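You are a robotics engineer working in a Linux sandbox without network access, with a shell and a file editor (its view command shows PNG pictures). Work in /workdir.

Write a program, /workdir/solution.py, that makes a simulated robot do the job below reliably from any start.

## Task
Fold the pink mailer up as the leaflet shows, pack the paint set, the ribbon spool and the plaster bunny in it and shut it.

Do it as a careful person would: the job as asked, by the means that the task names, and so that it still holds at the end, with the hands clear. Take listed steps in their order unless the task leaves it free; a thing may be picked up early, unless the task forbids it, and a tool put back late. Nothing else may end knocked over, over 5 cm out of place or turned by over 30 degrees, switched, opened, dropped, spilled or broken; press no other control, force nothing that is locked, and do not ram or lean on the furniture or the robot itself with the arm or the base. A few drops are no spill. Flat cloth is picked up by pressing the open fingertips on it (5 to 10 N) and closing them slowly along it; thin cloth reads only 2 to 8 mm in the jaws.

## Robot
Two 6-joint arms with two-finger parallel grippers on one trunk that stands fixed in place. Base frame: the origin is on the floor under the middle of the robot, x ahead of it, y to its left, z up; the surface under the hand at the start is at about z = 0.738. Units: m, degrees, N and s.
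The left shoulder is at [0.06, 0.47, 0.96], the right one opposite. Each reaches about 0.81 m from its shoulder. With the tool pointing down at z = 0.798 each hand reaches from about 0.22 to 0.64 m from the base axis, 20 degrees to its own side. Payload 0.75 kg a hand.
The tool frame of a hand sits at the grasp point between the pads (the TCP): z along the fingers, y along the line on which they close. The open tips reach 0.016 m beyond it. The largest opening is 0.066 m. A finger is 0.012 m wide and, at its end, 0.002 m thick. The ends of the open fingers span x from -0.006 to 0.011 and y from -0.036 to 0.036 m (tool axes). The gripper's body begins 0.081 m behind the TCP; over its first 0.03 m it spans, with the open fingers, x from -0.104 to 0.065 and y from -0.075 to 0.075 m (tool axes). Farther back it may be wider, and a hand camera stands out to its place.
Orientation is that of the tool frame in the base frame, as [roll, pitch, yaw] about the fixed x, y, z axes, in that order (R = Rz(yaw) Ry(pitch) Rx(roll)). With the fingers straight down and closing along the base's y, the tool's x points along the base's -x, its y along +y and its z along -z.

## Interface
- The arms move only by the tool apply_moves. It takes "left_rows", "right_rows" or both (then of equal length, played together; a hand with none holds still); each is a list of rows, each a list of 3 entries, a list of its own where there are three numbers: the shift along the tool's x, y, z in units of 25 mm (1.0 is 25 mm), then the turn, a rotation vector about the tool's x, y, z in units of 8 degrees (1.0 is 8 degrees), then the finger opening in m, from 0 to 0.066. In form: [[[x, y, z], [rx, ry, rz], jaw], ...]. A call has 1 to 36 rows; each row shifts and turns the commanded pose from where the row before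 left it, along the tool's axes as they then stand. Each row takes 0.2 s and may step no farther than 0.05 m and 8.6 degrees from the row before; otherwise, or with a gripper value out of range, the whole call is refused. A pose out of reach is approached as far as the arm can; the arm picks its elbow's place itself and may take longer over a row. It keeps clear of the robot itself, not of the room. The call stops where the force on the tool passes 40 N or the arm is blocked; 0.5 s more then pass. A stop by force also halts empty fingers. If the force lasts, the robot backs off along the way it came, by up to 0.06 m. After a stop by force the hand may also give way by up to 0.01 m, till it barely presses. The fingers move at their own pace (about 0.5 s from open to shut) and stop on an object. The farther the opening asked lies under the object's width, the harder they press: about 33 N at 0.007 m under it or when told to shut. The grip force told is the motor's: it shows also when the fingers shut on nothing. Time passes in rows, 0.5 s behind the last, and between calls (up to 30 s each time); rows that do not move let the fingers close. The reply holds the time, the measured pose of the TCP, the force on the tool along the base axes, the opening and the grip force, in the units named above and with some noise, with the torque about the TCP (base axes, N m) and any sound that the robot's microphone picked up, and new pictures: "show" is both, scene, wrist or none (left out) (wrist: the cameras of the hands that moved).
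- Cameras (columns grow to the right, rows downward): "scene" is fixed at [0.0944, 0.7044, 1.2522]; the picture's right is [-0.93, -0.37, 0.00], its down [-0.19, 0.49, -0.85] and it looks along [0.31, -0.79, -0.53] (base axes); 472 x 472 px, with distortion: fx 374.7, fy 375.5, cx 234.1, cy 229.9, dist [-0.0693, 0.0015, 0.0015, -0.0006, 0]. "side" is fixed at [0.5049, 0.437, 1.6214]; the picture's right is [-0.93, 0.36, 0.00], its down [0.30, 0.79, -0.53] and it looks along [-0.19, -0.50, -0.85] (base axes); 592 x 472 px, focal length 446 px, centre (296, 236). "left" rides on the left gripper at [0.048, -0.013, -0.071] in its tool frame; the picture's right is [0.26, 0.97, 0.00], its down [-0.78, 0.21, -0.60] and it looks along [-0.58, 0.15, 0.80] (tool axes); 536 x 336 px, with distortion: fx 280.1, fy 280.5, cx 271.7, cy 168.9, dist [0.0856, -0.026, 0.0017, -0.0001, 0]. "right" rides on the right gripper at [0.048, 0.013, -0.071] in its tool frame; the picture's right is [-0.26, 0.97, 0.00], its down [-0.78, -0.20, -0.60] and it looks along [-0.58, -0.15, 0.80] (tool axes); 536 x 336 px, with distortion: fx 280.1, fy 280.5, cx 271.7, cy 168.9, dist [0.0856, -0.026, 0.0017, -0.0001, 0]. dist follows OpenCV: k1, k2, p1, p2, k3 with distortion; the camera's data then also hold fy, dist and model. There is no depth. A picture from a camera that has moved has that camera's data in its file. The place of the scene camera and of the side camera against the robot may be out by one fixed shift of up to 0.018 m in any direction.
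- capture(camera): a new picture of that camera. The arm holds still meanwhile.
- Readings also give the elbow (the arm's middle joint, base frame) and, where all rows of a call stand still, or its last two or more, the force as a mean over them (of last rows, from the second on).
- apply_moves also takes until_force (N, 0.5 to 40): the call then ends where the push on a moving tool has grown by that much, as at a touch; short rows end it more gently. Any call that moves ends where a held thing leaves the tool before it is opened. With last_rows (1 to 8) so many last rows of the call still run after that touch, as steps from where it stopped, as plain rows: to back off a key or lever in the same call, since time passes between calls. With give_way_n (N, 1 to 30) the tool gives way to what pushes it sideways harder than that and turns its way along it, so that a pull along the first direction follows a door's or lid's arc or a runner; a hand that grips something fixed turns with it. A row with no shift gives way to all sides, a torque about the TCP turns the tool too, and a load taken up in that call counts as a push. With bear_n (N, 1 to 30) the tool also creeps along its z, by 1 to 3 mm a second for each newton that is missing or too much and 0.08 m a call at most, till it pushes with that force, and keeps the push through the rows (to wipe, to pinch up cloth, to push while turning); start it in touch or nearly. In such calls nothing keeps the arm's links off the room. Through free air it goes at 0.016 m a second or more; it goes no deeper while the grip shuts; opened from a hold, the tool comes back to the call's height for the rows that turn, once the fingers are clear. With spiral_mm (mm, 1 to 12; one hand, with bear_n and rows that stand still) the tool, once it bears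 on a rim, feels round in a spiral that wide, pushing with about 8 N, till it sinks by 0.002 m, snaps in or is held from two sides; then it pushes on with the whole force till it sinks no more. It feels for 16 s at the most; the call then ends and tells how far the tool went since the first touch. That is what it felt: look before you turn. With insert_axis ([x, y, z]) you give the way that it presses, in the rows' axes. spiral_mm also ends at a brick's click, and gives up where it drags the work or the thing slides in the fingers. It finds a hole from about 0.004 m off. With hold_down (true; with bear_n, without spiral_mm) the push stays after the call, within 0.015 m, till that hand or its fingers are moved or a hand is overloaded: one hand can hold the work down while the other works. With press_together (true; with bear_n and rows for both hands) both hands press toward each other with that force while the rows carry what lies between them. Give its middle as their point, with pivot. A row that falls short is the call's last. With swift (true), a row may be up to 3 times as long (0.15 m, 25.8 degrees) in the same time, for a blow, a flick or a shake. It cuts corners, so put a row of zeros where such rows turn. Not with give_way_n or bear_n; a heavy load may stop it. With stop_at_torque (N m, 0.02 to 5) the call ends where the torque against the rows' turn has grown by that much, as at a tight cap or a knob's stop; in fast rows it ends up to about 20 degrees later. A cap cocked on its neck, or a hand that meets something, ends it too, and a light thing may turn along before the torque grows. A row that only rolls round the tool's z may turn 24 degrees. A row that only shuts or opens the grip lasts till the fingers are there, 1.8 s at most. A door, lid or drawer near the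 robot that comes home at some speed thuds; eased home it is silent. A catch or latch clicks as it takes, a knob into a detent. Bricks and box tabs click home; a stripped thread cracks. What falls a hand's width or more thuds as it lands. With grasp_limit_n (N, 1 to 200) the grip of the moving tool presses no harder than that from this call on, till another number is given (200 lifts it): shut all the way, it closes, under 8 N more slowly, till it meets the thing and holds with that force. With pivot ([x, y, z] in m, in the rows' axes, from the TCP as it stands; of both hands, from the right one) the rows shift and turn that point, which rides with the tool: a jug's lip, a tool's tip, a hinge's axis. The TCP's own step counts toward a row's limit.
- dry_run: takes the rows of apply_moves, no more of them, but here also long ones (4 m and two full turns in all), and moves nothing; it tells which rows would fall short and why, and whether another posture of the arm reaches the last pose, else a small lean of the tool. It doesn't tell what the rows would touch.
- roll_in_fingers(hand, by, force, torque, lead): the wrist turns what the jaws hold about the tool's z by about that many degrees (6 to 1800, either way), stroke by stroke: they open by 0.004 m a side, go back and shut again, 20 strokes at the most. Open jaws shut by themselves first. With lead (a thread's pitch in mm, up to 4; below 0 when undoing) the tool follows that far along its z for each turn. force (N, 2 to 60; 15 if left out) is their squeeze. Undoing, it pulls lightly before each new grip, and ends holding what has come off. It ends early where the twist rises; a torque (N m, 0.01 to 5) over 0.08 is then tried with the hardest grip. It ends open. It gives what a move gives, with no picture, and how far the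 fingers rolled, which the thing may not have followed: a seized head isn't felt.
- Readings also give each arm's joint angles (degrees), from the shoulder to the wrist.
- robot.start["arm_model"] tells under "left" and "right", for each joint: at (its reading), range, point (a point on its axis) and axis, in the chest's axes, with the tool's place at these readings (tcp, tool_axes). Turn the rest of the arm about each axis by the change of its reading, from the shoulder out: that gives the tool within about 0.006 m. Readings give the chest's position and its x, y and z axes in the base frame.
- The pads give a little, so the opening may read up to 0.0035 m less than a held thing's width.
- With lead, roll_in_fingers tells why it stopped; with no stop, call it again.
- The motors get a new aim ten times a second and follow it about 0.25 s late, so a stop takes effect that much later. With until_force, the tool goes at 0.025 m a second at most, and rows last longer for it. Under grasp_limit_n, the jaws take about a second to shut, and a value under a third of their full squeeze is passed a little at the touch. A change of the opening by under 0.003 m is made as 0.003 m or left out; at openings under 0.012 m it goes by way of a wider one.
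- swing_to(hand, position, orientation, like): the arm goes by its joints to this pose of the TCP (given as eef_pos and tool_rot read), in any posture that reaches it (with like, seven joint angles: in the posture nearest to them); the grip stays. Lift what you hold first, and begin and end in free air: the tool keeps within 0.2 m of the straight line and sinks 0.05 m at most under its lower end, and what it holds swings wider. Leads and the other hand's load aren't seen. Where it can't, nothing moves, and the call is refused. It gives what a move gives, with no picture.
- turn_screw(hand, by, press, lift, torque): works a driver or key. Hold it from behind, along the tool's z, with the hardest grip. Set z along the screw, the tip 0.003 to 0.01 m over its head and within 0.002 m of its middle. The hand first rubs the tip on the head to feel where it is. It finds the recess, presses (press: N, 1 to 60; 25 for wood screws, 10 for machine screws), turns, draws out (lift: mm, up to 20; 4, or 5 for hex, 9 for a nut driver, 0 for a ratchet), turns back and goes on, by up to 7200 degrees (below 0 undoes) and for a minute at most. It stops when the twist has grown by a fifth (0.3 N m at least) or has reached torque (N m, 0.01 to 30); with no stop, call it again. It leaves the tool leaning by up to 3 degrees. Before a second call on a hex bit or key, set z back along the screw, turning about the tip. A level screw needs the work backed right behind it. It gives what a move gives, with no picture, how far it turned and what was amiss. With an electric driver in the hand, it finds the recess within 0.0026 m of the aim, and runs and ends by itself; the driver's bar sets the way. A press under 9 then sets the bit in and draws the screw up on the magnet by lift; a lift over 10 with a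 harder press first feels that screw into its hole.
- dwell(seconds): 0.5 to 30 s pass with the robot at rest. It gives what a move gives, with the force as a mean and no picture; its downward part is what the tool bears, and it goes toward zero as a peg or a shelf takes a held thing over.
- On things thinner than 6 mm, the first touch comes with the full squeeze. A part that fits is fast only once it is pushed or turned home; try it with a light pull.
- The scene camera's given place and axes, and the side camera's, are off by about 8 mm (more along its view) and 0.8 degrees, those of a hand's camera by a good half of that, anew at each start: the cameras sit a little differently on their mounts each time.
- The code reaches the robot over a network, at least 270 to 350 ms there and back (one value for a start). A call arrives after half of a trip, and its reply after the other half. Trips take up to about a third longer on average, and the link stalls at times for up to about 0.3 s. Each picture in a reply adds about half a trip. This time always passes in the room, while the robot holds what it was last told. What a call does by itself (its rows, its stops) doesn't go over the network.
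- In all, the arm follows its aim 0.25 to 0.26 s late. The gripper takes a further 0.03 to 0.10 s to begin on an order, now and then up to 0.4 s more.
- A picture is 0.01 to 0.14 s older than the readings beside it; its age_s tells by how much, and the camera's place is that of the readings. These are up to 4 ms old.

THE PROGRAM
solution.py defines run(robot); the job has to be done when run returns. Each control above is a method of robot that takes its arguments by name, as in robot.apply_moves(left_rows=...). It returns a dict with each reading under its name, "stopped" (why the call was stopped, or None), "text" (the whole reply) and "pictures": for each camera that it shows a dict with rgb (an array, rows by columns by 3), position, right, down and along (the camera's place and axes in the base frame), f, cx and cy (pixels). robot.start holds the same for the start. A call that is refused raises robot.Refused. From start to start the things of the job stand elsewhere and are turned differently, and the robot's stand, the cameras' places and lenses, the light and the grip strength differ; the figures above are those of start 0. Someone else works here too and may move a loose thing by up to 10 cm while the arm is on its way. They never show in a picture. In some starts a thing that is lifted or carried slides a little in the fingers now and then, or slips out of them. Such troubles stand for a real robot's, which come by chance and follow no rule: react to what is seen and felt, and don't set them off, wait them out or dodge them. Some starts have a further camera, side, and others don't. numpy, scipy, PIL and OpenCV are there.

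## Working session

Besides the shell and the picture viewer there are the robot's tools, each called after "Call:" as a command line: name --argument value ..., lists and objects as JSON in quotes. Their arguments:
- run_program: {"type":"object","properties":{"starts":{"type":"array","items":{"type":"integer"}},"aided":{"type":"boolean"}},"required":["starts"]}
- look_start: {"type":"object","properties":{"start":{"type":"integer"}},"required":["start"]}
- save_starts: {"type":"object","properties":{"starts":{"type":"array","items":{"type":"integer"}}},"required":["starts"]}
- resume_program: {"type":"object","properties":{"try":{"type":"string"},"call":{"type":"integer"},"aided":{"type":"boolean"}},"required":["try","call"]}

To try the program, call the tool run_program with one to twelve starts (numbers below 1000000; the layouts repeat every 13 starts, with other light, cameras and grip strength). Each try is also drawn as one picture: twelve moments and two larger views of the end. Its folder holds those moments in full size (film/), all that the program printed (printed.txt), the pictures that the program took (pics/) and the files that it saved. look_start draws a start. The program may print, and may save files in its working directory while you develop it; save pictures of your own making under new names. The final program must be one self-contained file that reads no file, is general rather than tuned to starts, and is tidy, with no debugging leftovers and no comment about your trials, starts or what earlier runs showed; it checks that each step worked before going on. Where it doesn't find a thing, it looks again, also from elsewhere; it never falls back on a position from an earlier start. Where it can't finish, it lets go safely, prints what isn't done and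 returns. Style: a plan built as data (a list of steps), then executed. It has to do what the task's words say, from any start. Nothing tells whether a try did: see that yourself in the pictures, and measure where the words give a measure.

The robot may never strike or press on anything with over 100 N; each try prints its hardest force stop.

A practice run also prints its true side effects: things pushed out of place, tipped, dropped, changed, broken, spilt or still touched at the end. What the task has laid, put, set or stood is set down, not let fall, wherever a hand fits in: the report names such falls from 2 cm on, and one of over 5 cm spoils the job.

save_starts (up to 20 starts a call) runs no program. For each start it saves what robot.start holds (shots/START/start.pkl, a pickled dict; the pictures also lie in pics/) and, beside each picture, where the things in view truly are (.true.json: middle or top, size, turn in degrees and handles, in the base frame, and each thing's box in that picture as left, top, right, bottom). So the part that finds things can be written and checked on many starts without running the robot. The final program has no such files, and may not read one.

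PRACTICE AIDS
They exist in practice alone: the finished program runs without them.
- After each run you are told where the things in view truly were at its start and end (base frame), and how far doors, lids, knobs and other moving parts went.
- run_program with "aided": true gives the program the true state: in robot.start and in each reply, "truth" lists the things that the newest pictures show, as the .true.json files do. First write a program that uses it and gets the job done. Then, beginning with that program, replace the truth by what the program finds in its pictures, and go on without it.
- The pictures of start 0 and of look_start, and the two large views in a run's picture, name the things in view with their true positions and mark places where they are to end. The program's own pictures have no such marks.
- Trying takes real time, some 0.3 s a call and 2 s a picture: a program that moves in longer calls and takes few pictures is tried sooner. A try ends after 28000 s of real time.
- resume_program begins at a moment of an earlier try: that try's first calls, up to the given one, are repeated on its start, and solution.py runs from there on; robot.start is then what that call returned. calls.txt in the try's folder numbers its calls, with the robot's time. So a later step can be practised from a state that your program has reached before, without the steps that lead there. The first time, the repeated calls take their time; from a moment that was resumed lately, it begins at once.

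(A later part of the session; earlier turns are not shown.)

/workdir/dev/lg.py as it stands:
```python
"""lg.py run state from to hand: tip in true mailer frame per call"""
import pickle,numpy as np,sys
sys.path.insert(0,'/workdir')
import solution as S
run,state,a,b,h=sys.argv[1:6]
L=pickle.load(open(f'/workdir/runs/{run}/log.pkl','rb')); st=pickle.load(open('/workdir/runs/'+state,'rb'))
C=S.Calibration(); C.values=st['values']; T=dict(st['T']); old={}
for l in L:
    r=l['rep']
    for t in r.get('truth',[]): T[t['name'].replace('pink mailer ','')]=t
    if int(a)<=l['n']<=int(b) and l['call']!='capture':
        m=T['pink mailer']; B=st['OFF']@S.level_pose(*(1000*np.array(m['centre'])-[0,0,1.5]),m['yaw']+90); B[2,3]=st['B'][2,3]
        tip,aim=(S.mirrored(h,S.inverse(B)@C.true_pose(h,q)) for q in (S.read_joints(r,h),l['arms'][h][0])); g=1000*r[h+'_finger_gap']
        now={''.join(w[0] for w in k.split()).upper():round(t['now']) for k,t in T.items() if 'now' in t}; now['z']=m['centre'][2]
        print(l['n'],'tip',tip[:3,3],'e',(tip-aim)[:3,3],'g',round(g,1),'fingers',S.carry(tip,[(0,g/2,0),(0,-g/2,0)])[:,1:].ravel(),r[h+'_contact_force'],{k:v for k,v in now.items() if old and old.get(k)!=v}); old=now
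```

Call:
run_program --starts '[9,6]' --aided true

```text
start 9: the program ran to its end; ended at 1116 s after 525 calls; force stops 1, the hardest at 40 N; side effects: none; picture: runs/061_start9/film.png
truly, at the start (base frame, m): pink mailer middle [0.335, -0.019, 0.742], turned -77.0 degrees; paint set middle [0.558, -0.388, 0.757], turned -171.0 degrees; pink mailer inside top [0.339, -0.018, 0.744], turned -77.0 degrees; ribbon spool middle [0.55, -0.318, 0.756], turned -174.0 degrees; plaster bunny middle [0.566, -0.468, 0.776], turned -84.0 degrees; pink mailer back wall middle [0.426, 0.001, 0.742], turned to -0.0 degrees (shut 90.0, open 0.0); pink mailer left outer wall middle [0.307, 0.106, 0.742], turned to -0.0 degrees (shut 90.0, open 0.0); pink mailer left back ear middle [0.4, 0.114, 0.742], turned to 0.0 degrees (shut 90.0, open 0.0); pink mailer front wall middle [0.244, -0.04, 0.742], turned to 0.0 degrees (shut 90.0, open 0.0); pink mailer left wall top middle [0.299, 0.143, 0.742], turned to 0.0 degrees (shut 90.0, open 0.0); pink mailer left front ear middle [0.22, 0.074, 0.742], turned to -0.0 degrees (shut 90.0, open 0.0); pink mailer right outer wall middle [0.363, -0.144, 0.742], turned to -0.0 degrees (shut 90.0, open 0.0); pink mailer right back ear middle [0.45, -0.113, 0.742], turned to 0.0 degrees (shut 90.0, open 0.0); pink mailer lid middle [0.516, 0.021, 0.742], turned to -0.0 degrees (shut 90.0, open 0.0); pink mailer left inner wall middle [0.291, 0.179, 0.742], turned to 0.0 degrees (shut 90.0, open 0.0); pink mailer right front ear middle [0.27, -0.153, 0.742], turned to -0.0 degrees (shut 90.0, open 0.0)
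truly, at the end (base frame, m): pink mailer middle [0.295, 0.265, 0.742], turned -67.0 degrees; paint set middle [0.558, -0.388, 0.757], turned -171.0 degrees; pink mailer inside top [0.299, 0.267, 0.744], turned -67.0 degrees; ribbon spool middle [0.55, -0.318, 0.756], turned -174.0 degrees; plaster bunny middle [0.566, -0.468, 0.776], turned -84.0 degrees; pink mailer left front ear middle [0.228, 0.336, 0.777], turned to 85.8 degrees (shut 90.0, open 0.0); pink mailer front wall middle [0.239, 0.241, 0.777], turned to 86.9 degrees (shut 90.0, open 0.0); pink mailer left back ear middle [0.301, 0.367, 0.782], turned to 86.5 degrees (shut 90.0, open 0.0); pink mailer left outer wall middle [0.245, 0.383, 0.744], turned to 2.8 degrees (shut 90.0, open 0.0); pink mailer back wall middle [0.36, 0.293, 0.775], turned to 71.0 degrees (shut 90.0, open 0.0); pink mailer right front ear middle [0.299, 0.168, 0.777], turned to 86.6 degrees (shut 90.0, open 0.0); pink mailer right inner wall middle [0.338, 0.164, 0.816], turned to 72.6 degrees (shut 90.0, open 0.0); pink mailer left inner wall middle [0.216, 0.452, 0.747], turned to -0.5 degrees (shut 90.0, open 0.0); pink mailer right back ear middle [0.372, 0.198, 0.782], turned to 85.8 degrees (shut 90.0, open 0.0); pink mailer right outer wall middle [0.34, 0.158, 0.769], turned to 48.5 degrees (shut 90.0, open 0.0); pink mailer left lid wing middle [0.379, 0.418, 0.822], turned to -0.1 degrees (shut 90.0, open 0.0)
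truly, parts that move: pink mailer back wall turns from 90 (shut) to 0 (open) degrees: -0 at the start, -0.5 to 151.9 on the way, 71 at the end; pink mailer left outer wall turns from 90 (shut) to 0 (open) degrees: -0 at the start, -0.1 to 2.8 on the way, 2.8 at the end; pink mailer left back ear turns from 90 (shut) to 0 (open) degrees: 0 at the start, -47.7 to 150.1 on the way, 86.5 at the end; pink mailer front wall turns from 90 (shut) to 0 (open) degrees: 0 at the start, 0 to 146.5 on the way, 86.9 at the end; pink mailer left wall top turns from 90 (shut) to 0 (open) degrees: 0 at the start, 0 to 0 on the way, -0 at the end; pink mailer left front ear turns from 90 (shut) to 0 (open) degrees: -0 at the start, -48.4 to 148.8 on the way, 85.8 at the end; pink mailer right outer wall turns from 90 (shut) to 0 (open) degrees: -0 at the start, -4.1 to 90.4 on the way, 48.5 at the end; pink mailer right back ear turns from 90 (shut) to 0 (open) degrees: 0 at the start, -46.6 to 148.7 on the way, 85.8 at the end

start 6: the program ran to its end; ended at 1211 s after 608 calls; force stops 4, the hardest at 40 N; side effects: none; picture: runs/061_start6/film.png
truly, at the start (base frame, m): pink mailer middle [0.3, 0.119, 0.747], turned -64.0 degrees; paint set middle [0.623, -0.117, 0.762], turned -123.0 degrees; pink mailer inside top [0.304, 0.121, 0.749], turned -64.0 degrees; ribbon spool middle [0.567, -0.076, 0.761], turned -126.0 degrees; plaster bunny middle [0.688, -0.164, 0.781], turned -36.0 degrees; pink mailer right front ear middle [0.268, -0.026, 0.747], turned to -0.0 degrees (shut 90.0, open 0.0); pink mailer right wall top middle [0.373, -0.03, 0.747], turned to 0.0 degrees (shut 90.0, open 0.0); pink mailer right inner wall middle [0.389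, -0.064, 0.747], turned to 0.0 degrees (shut 90.0, open 0.0); pink mailer right outer wall middle [0.356, 0.004, 0.747], turned to -0.0 degrees (shut 90.0, open 0.0); pink mailer front wall middle [0.216, 0.078, 0.747], turned to 0.0 degrees (shut 90.0, open 0.0); pink mailer left outer wall middle [0.244, 0.234, 0.747], turned to -0.0 degrees (shut 90.0, open 0.0); pink mailer back wall middle [0.384, 0.16, 0.747], turned to -0.0 degrees (shut 90.0, open 0.0); pink mailer left wall top middle [0.227, 0.268, 0.747], turned to 0.0 degrees (shut 90.0, open 0.0); pink mailer left back ear middle [0.332, 0.264, 0.747], turned to 0.0 degrees (shut 90.0, open 0.0); pink mailer right back ear middle [0.434, 0.055, 0.747], turned to 0.0 degrees (shut 90.0, open 0.0); pink mailer left inner wall middle [0.211, 0.301, 0.747], turned to 0.0 degrees (shut 90.0, open 0.0)
truly, at the end (base frame, m): pink mailer middle [0.27, 0.217, 0.787], turned -100.0 degrees; paint set middle [0.623, -0.117, 0.762], turned -123.0 degrees; pink mailer inside top [0.274, 0.216, 0.785], turned -100.0 degrees; ribbon spool middle [0.567, -0.076, 0.761], turned -126.0 degrees; plaster bunny middle [0.688, -0.164, 0.781], turned -36.0 degrees; pink mailer left front ear middle [0.284, 0.308, 0.836], turned to 84.7 degrees (shut 90.0, open 0.0); pink mailer front wall middle [0.248, 0.221, 0.853], turned to 86.5 degrees (shut 90.0, open 0.0); pink mailer left back ear middle [0.342, 0.297, 0.789], turned to 85.6 degrees (shut 90.0, open 0.0); pink mailer left outer wall middle [0.294, 0.343, 0.788], turned to 0.7 degrees (shut 90.0, open 0.0); pink mailer left lid wing middle [0.444, 0.295, 0.774], turned to 0.4 degrees (shut 90.0, open 0.0); pink mailer left wall top middle [0.301, 0.38, 0.788],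 turned to 1.0 degrees (shut 90.0, open 0.0); pink mailer back wall middle [0.342, 0.204, 0.767], turned to 76.8 degrees (shut 90.0, open 0.0); pink mailer lid middle [0.424, 0.189, 0.774], turned to -48.1 degrees (shut 90.0, open 0.0); pink mailer right inner wall middle [0.299, 0.102, 0.841], turned to 71.9 degrees (shut 90.0, open 0.0); pink mailer left inner wall middle [0.309, 0.416, 0.79], turned to 1.1 degrees (shut 90.0, open 0.0); pink mailer right front ear middle [0.251, 0.127, 0.835], turned to 85.3 degrees (shut 90.0, open 0.0)
truly, parts that move: pink mailer right front ear turns from 90 (shut) to 0 (open) degrees: -0 at the start, -28.6 to 146.6 on the way, 85.3 at the end; pink mailer right wall top turns from 90 (shut) to 0 (open) degrees: 0 at the start, 0 to 72 on the way, 33.6 at the end; pink mailer right inner wall turns from 90 (shut) to 0 (open) degrees: 0 at the start, 0 to 123.2 on the way, 71.9 at the end; pink mailer right outer wall turns from 90 (shut) to 0 (open) degrees: -0 at the start, -5.1 to 90.4 on the way, 66.4 at the end; pink mailer front wall turns from 90 (shut) to 0 (open) degrees: 0 at the start, 0 to 147.3 on the way, 86.5 at the end; pink mailer left outer wall turns from 90 (shut) to 0 (open) degrees: -0 at the start, -0.1 to 1.3 on the way, 0.7 at the end; pink mailer back wall turns from 90 (shut) to 0 (open) degrees: -0 at the start, -0 to 149.1 on the way, 76.8 at the end; pink mailer left wall top turns from 90 (shut) to 0 (open) degrees: 0 at the start, 0 to 1 on the way, 1 at the end
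```

```bash
cd /workdir && ./outs
```

```text
## 061_start6
 1@41 find the flat mailer ok q94 (304,117,26)  | @300,119,26
 2@54 find the things ok q94 (304,117,26)  | 
 3@126 lift the back wall ok q88 (318,104,24) BW49 LBE-6 | @314,105,24 BW49 LBE-5
 4@160 stand the back wall up ok q89 (318,104,24) BW78 LBE-7 L-54 RBE-19 | @315,106,24 BW78 LBE-6 L-54 RBE-18
 5@264 stand the front wall u ok q90 (402,37,-9) FW88 LFE-10 RFE-13 | @399,39,-9 BW71 FW87 LFE-11 LLW1 L-51 RBE-15 RFE-14
 6@301 fold the left back ear ok q93 (366,38,1) LBE87 | @363,40,1 BW78 FW85 LBE87 LFE-10 L-52
 7@334 fold the left front ea ok q96 (367,41,1) LFE86 | @364,42,1 BW76 LFE86 RFE-13
 8@367 fold the right back ea ok q95 (367,38,-0) RBE85 | @364,39,0 BW78 FW87 L-53 RBE84
 9@401 fold the right front e ok q95 (369,37,-0) RFE88 | @366,38,0 BW77 FW88 L-54 RFE85
10@444 raise the right wall ok q95 (383,36,-1) RIW37 ROW32 RWT7 | @380,37,-1 BW73 LBE86 RIW30 ROW32 RWT14
   locate 469 moved 1 q [97]  RWT60/29
   ! 481 stopped in row 2 (right hand): the held thing left the tool
   ! 494 stopped in row 2 (right hand): the held thing left the tool
   ! 512 stopped in row 8 (left hand): the force on the tool passed its limit at 40 N (the readings are from after the stop)
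   TROUBLE 512 roll_side_wall>lock_tabs>follow>follow>move>send stopped in row 8 (left hand): the force on the tool passed i @369,43,-1 t14 BW82 RBE90 RFE90 RIW121 ROW90 RWT59
Trying to roll the right wall in and lock it: stopped in row 8 (left hand): the force on the tool passed its limit at 40 N (the readings are from after the stop); the commanded pose is now the measure
   ! 514 stopped in row 5 (left hand): the force on the tool passed its limit at 40 N (the readings are from after the stop)
   TROUBLE 514 do>perform>recover>break_off>move>send stopped in row 5 (left hand): the force on the tool passed i @342,61,1 t15 L-55 RIW120
   TROUBLE 514 do>perform>recover>break_off>move>vet an arm cannot follow its path 
   locate 525 moved 53 q [84]  RWT93/32 RIW158/73 ROW105/52
   locate 531 moved 0 q [84]  RIW160/73
   locate 538 moved 1 q [87]  RIW161/73 ROW108/52
   locate 543 moved 1 q [88]  RWT96/31 RIW162/72 ROW107/50
   locate 555 moved 9 q [95]  RWT61/20 RBE83/91
   ! 594 stopped in row 7 (left hand): the force on the tool passed its limit at 40 N (the readings are from after the stop)
   TROUBLE 594 roll_side_wall>lock_tabs>park>travel>move>send stopped in row 7 (left hand): the force on the tool passed i @331,113,-14 FW86 LFE85 L-56 RIW119 RWT61
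Trying to roll the right wall in and lock it: stopped in row 7 (left hand): the force on the tool passed its limit at 40 N (the readings are from after the stop); the commanded pose is now the measure
   TROUBLE 596 do>perform>recover>break_off>move>vet an arm cannot follow its path @286,133,-6 t18 L-55
   ! 598 stopped in row 8 (left hand): the force on the tool passed its limit at 40 N (the readings are from after the stop) (hand on the other arm)
   TROUBLE 598 recover>stand_back>park>travel>move>send stopped in row 8 (left hand): the force on the tool passed i @234,170,-1 t27 BW77 L-54 RBE86 RIW75 ROW71 RWT35
Trying to roll the right wall in and lock it: stopped in row 8 (left hand): the force on the tool passed its limit at 40 N (the readings are from after the stop) (hand on the other arm); the commanded
   TROUBLE 600 do>perform>recover>break_off>move>vet an arm cannot follow its path @222,166,-15 t34 RBE84 RIW87 RWT24
   TROUBLE 608 do>perform>recover>stand_back>locate>locate the mailer does not look as it should @270,217,-10 t42 LIW1 LLW0 LOW1 LWT1 L-48 RFE85 RIW72 ROW66 RWT34
Trying to roll the right wall in and lock it: the mailer does not look as it should.
11@608 roll the right wall in FAIL q3 (391,42,0) RIW120 ROW90 RWT61 | 
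real 1904s
## 061_start9
 1@41 find the flat mailer ok q99 (334,-21,12)  | @335,-19,13
 2@54 find the things ok q99 (334,-21,12)  | 
 3@119 lift the back wall ok q93 (322,102,24) BW49 LBE-6 | @322,104,24 BW49 LBE-5 RFE1
 4@154 stand the back wall up ok q91 (323,102,23) BW80 LBE-10 L-53 RBE-25 | @323,105,24 BW80 LBE-10 LLW1 L-54 RBE-24 RLW1 TF-1
 5@245 stand the front wall u ok q91 (402,37,-8) FW87 LFE-10 RFE-13 | @403,39,-8 BW78 FW87 LFE-10 LLW0 L-52 RFE-13
 6@282 fold the left back ear ok q87 (364,36,1) LBE88 | @365,38,1 BW80 LBE87 L-53
 7@315 fold the left front ea ok q94 (365,36,1) LFE88 | @366,39,1 BW79 LFE87
 8@348 fold the right back ea ok q95 (366,34,0) RBE87 | @367,36,1 BW80 L-54 RBE87
 9@382 fold the right front e ok q95 (365,32,1) RFE86 | @366,34,1 BW78 RFE87
10@425 raise the right wall ok q94 (385,36,-1) RIW40 ROW30 RWT9 | @386,38,0 BW75 L-55 RBE86 RIW39 ROW30 RWT11
   locate 450 moved 1 q [90]  RWT55/32
   ! 491 stopped in row 6 (left hand): the force on the tool passed its limit at 40 N (the readings are from after the stop)
   TROUBLE 491 roll_side_wall>lock_tabs>park>travel>move>send stopped in row 6 (left hand): the force on the tool passed i @344,107,-17 t17 BW83 LFE86 RBE90 RFE90 RIW119 ROW90 RWT61
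Trying to roll the right wall in and lock it: stopped in row 6 (left hand): the force on the tool passed its limit at 40 N (the readings are from after the stop); the commanded pose is now the measure
   TROUBLE 493 do>perform>recover>break_off>move>vet an arm cannot follow its path @293,121,-4 t18 RIW118 RWT62
   locate 501 moved 245 q [ 1 76]  ROW73/48 RIW119/73 RWT56/33
   ! 503 left hand out of reach, approached as far as the arm can: row 8 (row 8: the arm would meet the robot's body; short by 0.007 m and 5.0 degrees)
   TROUBLE 503 hold_front_wall>approach>travel>travel>move>send an arm fell short of its aim @295,265,23 t0 BW71 LBE86 LOW3 L-56 RBE86 RFE87 RIW73 ROW48 RWT33
Trying to roll the right wall in and lock it: an arm fell short of its aim.
   ! 514 left hand out of reach, approached as far as the arm can: row 6 (row 6: the arm would meet the robot's body; short by 0.008 m and 5.0 degrees)
   TROUBLE 514 hold_front_wall>approach>travel>travel>move>send an arm fell short of its aim 
Trying to roll the right wall in and lock it: an arm fell short of its aim.
   ! 525 left hand out of reach, approached as far as the arm can: row 6 (row 6: the arm would meet the robot's body; short by 0.008 m and 5.0 degrees)
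   TROUBLE 525 hold_front_wall>approach>travel>travel>move>send an arm fell short of its aim 
Trying to roll the right wall in and lock it: an arm fell short of its aim.
11@525 roll the right wall in FAIL q1 (296,263,23) RIW83 ROW49 RWT23 | 
real 1576s
```

```bash
cd /workdir; python3 dev/lg.py 061_start9 061_start9/state_10.pkl 436 475 right | cut -c1-200;  python3 dev/lg.py 061_start9 061_start9/state_10.pkl 450 491 left | cut -c1-200 | awk 'NR<10 || NR>34'
```

```text
439 tip [-12.  314.5 233.6] e [-1.6  0.4  0.2] g 64.0 fingers [314.  233.6 315.  233.6] [7.4, 4.9, 1.2] {}
440 tip [ 30.1 198.7  59.9] e [ 0.2 -0.1 -0.1] g 46.1 fingers [215.   43.6 182.4  76.2] [-5.7, -3.8, 3.9] {'z': 0.743}
441 tip [ 31.6 100.7  69.6] e [ 2.1  3.9 -0.4] g 45.8 fingers [117.1  53.6  84.4  85.7] [-6.9, -6.7, 3.2] {'ROW': 85, 'RBE': 88, 'RFE': 89, 'RIW': 49, 'RWT': 15}
442 tip [31.6 81.3 48.6] e [ 2.1 -8.  10.6] g 25.6 fingers [94.1 48.3 68.5 48.9] [8.1, 11.9, 3.8] {'ROW': 90, 'RBE': 89, 'RFE': 90, 'RIW': 116, 'RWT': 27, 'z': 0.742}
443 tip [31.6 80.6 48.6] e [ 2.1 -7.7 10.6] g 25.3 fingers [93.3 48.3 68.  48.9] [6.5, 11.8, 4.8] {'FW': 89, 'RWT': 28}
444 tip [31.4 81.2 48.4] e [ 1.9 -7.2 10.4] g 25.0 fingers [93.7 48.1 68.7 48.7] [6.2, 9.6, 5.8] {'BW': 76, 'RWT': 29, 'z': 0.743}
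445 tip [31.5 81.8 48.6] e [ 2.  -6.5 10.6] g 23.7 fingers [93.7 48.3 70.  48.9] [7.4, 10.5, 5.6] {'RIW': 117, 'RWT': 30, 'z': 0.742}
446 tip [31.5 82.1 48.5] e [ 2.  -6.3 10.5] g 23.0 fingers [93.6 48.2 70.6 48.7] [6.0, 8.8, 6.6] {'RWT': 31}
451 tip [31.7 85.2 48.4] e [ 2.2 -3.1 10.4] g 17.0 fingers [93.7 48.2 76.7 48.6] [2.9, 3.3, 7.9] {'BW': 79, 'RBE': 90, 'RIW': 122, 'RWT': 36}
452 tip [31.6 85.9 48.2] e [ 2.1 -2.4 10.2] g 14.1 fingers [93.  48.1 78.9 48.4] [-3.9, -2.9, 3.6] {'RIW': 124, 'RWT': 39, 'z': 0.743}
453 tip [31.8 86.3 48.2] e [ 2.3 -2.  10.2] g 13.1 fingers [92.9 48.1 79.8 48.3] [-3.9, -1.6, 4.3] {'BW': 80, 'RWT': 42, 'z': 0.742}
454 tip [32.1 86.9 48.1] e [ 2.6 -1.5 10.1] g 11.8 fingers [92.8 48.  81.  48.2] [-2.9, -3.1, 4.8] {'FW': 88, 'RWT': 45, 'z': 0.743}
455 tip [32.3 87.  48.1] e [ 2.8 -1.4 10.1] g 10.9 fingers [92.4 48.  81.5 48.2] [-3.9, -2.4, 4.3] {'RWT': 48, 'z': 0.742}
456 tip [32.6 88.7 48.1] e [ 3.1 -0.6 10.1] g 10.2 fingers [93.8 48.1 83.6 48.2] [-1.8, -3.1, 4.6] {'BW': 81, 'RIW': 123, 'RWT': 50, 'z': 0.743}
457 tip [32.8 89.3 47.9] e [3.3 0.9 9.9] g 9.6 fingers [94.1 47.9 84.5 48. ] [-6.5, -9.0, -1.3] {'LFE': 86, 'RWT': 52, 'z': 0.745}
458 tip [32.7 89.  48.2] e [ 3.2  0.7 10.2] g 10.6 fingers [94.3 48.2 83.7 48.3] [-6.4, -8.4, -0.3] {'BW': 82, 'RIW': 118, 'RWT': 57, 'z': 0.744}
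459 tip [32.9 89.5 48.2] e [ 3.4  1.2 10.2] g 8.0 fingers [93.5 48.2 85.5 48.3] [3.2, 3.2, 0.9] {'RIW': 120, 'RWT': 60}
460 tip [32.7 88.1 47.7] e [ 3.2 -0.2  9.7] g 14.4 fingers [95.3 47.7 80.9 47.8] [-3.5, -3.9, 0.0] {'RIW': 106, 'RWT': 65}
461 tip [32.7 88.  47.7] e [ 3.2 -0.3  9.7] g 12.2 fingers [94.1 47.7 81.9 47.8] [4.9, 5.7, 0.2] {'RWT': 67, 'z': 0.743}
462 tip [33.  88.2 47.6] e [ 3.5 -0.1  9.6] g 12.2 fingers [94.3 47.6 82.1 47.7] [5.5, 5.0, 0.5] {'BW': 83, 'RIW': 101, 'RWT': 72}
463 tip [33.1 88.6 47.6] e [3.6 0.3 9.6] g 10.6 fingers [93.9 47.6 83.4 47.7] [-2.5, -4.1, -0.6] {'RIW': 104, 'RWT': 71}
464 tip [33.9 87.4 47.6] e [4.4 0.1 9.6] g 14.4 fingers [94.6 47.5 80.2 47.7] [5.3, 6.2, 0.1] {'z': 0.744}
465 tip [32.4 88.5 47.7] e [4.4 0.7 9.7] g 11.8 fingers [94.4 47.6 82.6 47.8] [1.8, 2.1, 1.4] {'z': 0.743}
466 tip [32.4 88.5 47.7] e [4.4 0.7 9.7] g 11.8 fingers [94.4 47.6 82.6 47.8] [2.1, 2.5, 0.6] {}
467 tip [32.6 88.8 47.6] e [4.6 1.  9.6] g 9.9 fingers [93.8 47.5 83.9 47.7] [2.1, 2.3, -0.2] {'RIW': 107, 'RWT': 70}
468 tip [32.2 88.5 47.6] e [4.2 0.6 9.6] g 13.8 fingers [95.4 47.5 81.6 47.7] [1.4, 2.5, -0.7] {'RIW': 106}
469 tip [32.6 88.8 47.2] e [4.6 0.9 9.2] g 11.2 fingers [94.4 47.1 83.2 47.3] [7.0, 7.0, 0.2] {'RIW': 107}
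470 tip [32.6 88.7 47.2] e [4.6 0.8 9.2] g 11.2 fingers [94.3 47.1 83.1 47.3] [6.8, 7.6, -0.9] {}
471 tip [32.6 89.6 47.1] e [4.6 1.8 9.1] g 8.6 fingers [93.9 47.1 85.3 47.2] [2.3, 2.3, -0.4] {'FW': 87, 'RIW': 110}
472 tip [33.  89.4 47.1] e [5.  1.6 9.1] g 13.4 fingers [96.1 47.  82.7 47.2] [3.6, 2.8, 0.3] {'RIW': 109}
473 tip [33.  89.4 47.1] e [5.  1.6 9.1] g 13.4 fingers [96.1 47.  82.7 47.2] [2.6, 2.0, 0.5] {'z': 0.742}
474 tip [33.  89.4 47.1] e [5.  1.6 9.1] g 13.4 fingers [96.1 47.  82.7 47.2] [1.7, 2.2, 0.4] {}
475 tip [33.  89.4 47.1] e [5.  1.6 9.1] g 9.0 fingers [93.9 47.  84.9 47.1] [-0.2, -1.0, -0.6] {'RIW': 110, 'RWT': 69, 'z': 0.743}
451 tip [-57.3 -32.9 104.5] e [-17.4  56.   15.2] g 5.8 fingers [-32.9 106.6 -32.9 102.3] [-2.9, 8.8, 0.9] {}
452 tip [-41.7 -87.7  87.7] e [-1.7  1.2 -1.6] g 5.8 fingers [-87.7  89.9 -87.7  85.5] [-2.5, 11.4, 2.9] {'RIW': 124, 'RWT': 39, 'z': 0.743}
453 tip [-35.1 -86.2  80.4] e [-1.2  2.7 -1.9] g 5.8 fingers [-86.1  82.5 -86.2  78.2] [-1.8, 11.3, 3.9] {'BW': 80, 'RWT': 42, 'z': 0.742}
454 tip [-33.5 -87.4  81.1] e [ 0.5  1.5 -1.2] g 5.8 fingers [-87.3  83.2 -87.4  78.9] [-2.4, 9.2, 3.5] {'FW': 88, 'RWT': 45, 'z': 0.743}
455 tip [-34.  -88.5  81.3] e [-0.   0.3 -0.9] g 5.8 fingers [-88.5  83.5 -88.5  79.2] [-3.5, 10.0, 3.2] {'RWT': 48, 'z': 0.742}
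456 tip [-33.3 -91.1  78.3] e [ 0.7 -1.3  1. ] g 4.2 fingers [-91.1  79.9 -91.1  76.7] [-1.6, -1.2, 13.5] {'BW': 81, 'RIW': 123, 'RWT': 50, 'z': 0.743}
457 tip [-33.1 -91.4  78. ] e [ 0.9 -2.6  0.8] g 4.2 fingers [-91.4  79.6 -91.4  76.4] [-0.7, -0.1, 12.1] {'LFE': 86, 'RWT': 52, 'z': 0.745}
458 tip [-33.5 -91.   77.2] e [ 0.4 -2.2 -0.1] g 2.6 fingers [-91.   78.2 -91.   76.2] [-3.2, 9.5, 20.7] {'BW': 82, 'RIW': 118, 'RWT': 57, 'z': 0.744}
459 tip [-33.4 -90.6  76.9] e [ 0.6 -1.8 -0.4] g 2.6 fingers [-90.6  77.9 -90.6  75.9] [-3.6, 8.9, 21.5] {'RIW': 120, 'RWT': 60}
485 tip [-34.1 -89.2  75.8] e [ 1.4 -2.  -1.5] g 1.9 fingers [-89.2  76.5 -89.2  75.1] [-0.7, 1.3, 25.1] {}
486 tip [-34.1 -89.2  75.8] e [ 1.4 -2.  -1.5] g 1.9 fingers [-89.2  76.5 -89.2  75.1] [-1.1, 1.5, 25.8] {}
487 tip [-34.1 -89.2  75.8] e [ 1.4 -1.9 -1.5] g 1.9 fingers [-89.2  76.5 -89.1  75.1] [-0.8, 1.2, 26.1] {'RIW': 110, 'RWT': 69}
488 tip [-34.1 -89.2  75.8] e [ 1.4 -1.9 -1.5] g 1.9 fingers [-89.2  76.5 -89.1  75.1] [-1.0, 1.8, 24.2] {'RIW': 109, 'RWT': 70}
489 tip [-34.1 -89.2  75.8] e [ 1.4 -1.9 -1.5] g 1.9 fingers [-89.2  76.5 -89.1  75.1] [-1.3, 2.6, 25.1] {'RIW': 110, 'RWT': 69}
490 tip [-20.2 -88.7  93.1] e [ 18.   12.  -16.9] g 6.1 fingers [-88.8  95.4 -88.7  90.8] [11.6, -18.3, -16.0] {'RIW': 118, 'RWT': 62, 'z': 0.753}
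491 tip [-11.4 -93.6 123.5] e [  18.1 -268.5 -109.8] g 5.8 fingers [-93.  125.7 -94.1 121.4] [-1.6, 8.0, 1.1] {'RIW': 119, 'RWT': 61, 'z': 0.787}
```

View /workdir/runs/061_start9/film.png

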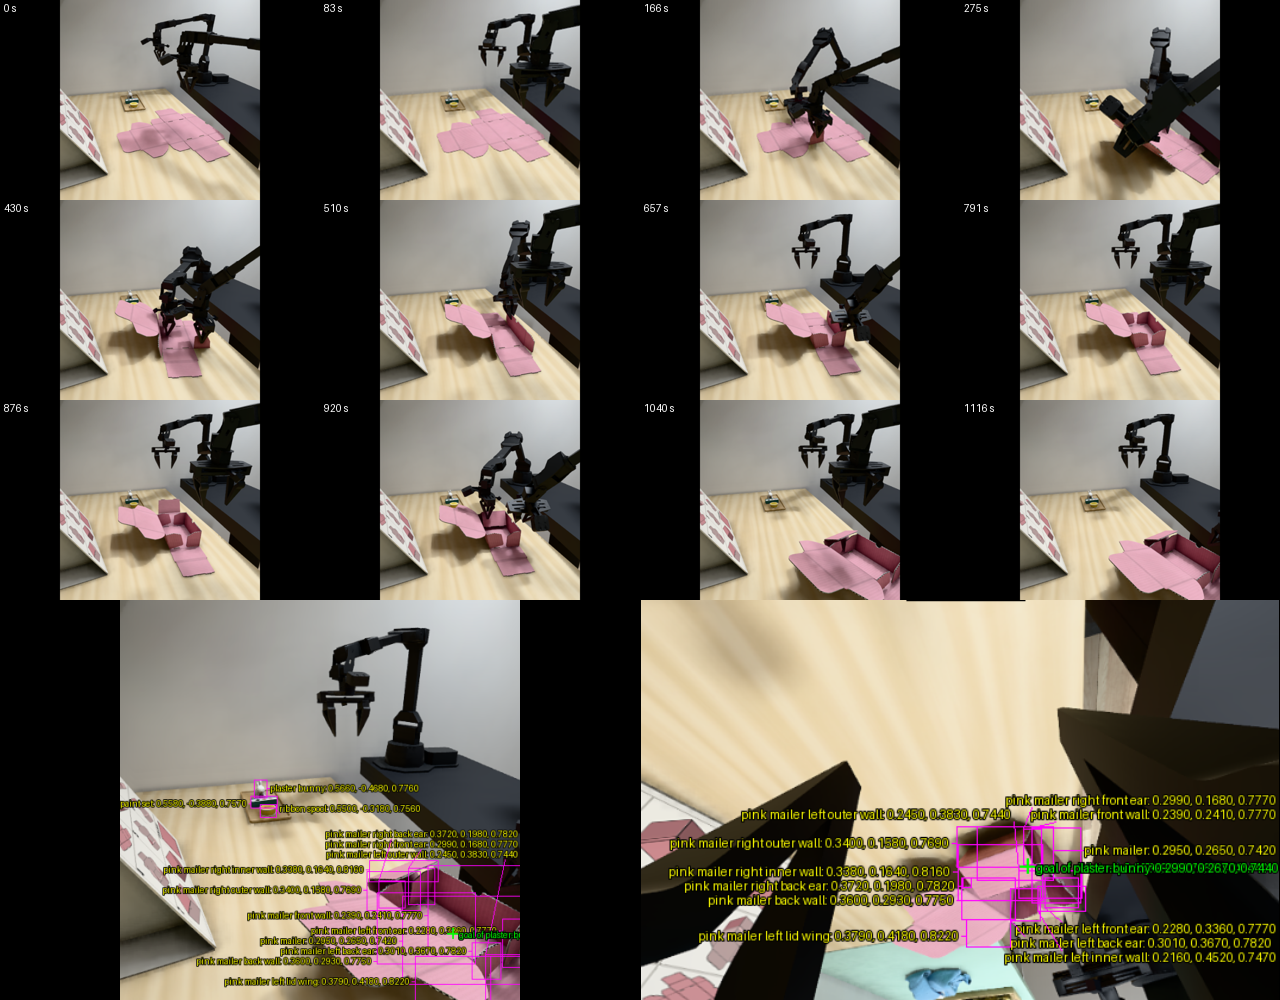

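```bash
cd /workdir && wc -l src/* dev/*.py
```

```text
   152 src/10_geometry.py
    87 src/20_pictures.py
    71 src/30_mailer.py
   184 src/40_calibration.py
    42 src/41_clearance.py
   124 src/42_tracking.py
   100 src/43_things.py
   253 src/50_motion.py
    43 src/55_survey.py
   209 src/60_bench.py
   221 src/70_folding.py
   114 src/72_lid.py
   200 src/74_packing.py
   123 src/78_job.py
    12 src/90_run.py
    52 dev/blank0.py
    56 dev/design.py
    98 dev/devkit.py
     4 dev/ed.py
     1 dev/exp.py
    42 dev/exp1.py
    20 dev/exp_back.py
    17 dev/exp_back2.py
    13 dev/exp_half.py
    36 dev/exphead.py
    65 dev/fake.py
    31 dev/kin0.py
    21 dev/layouts.py
    15 dev/lg.py
    36 dev/lib0.py
    97 dev/old70.py
    16 dev/vi.py
    20 dev/vis0.py
    30 dev/vt.py
  2605 total
```

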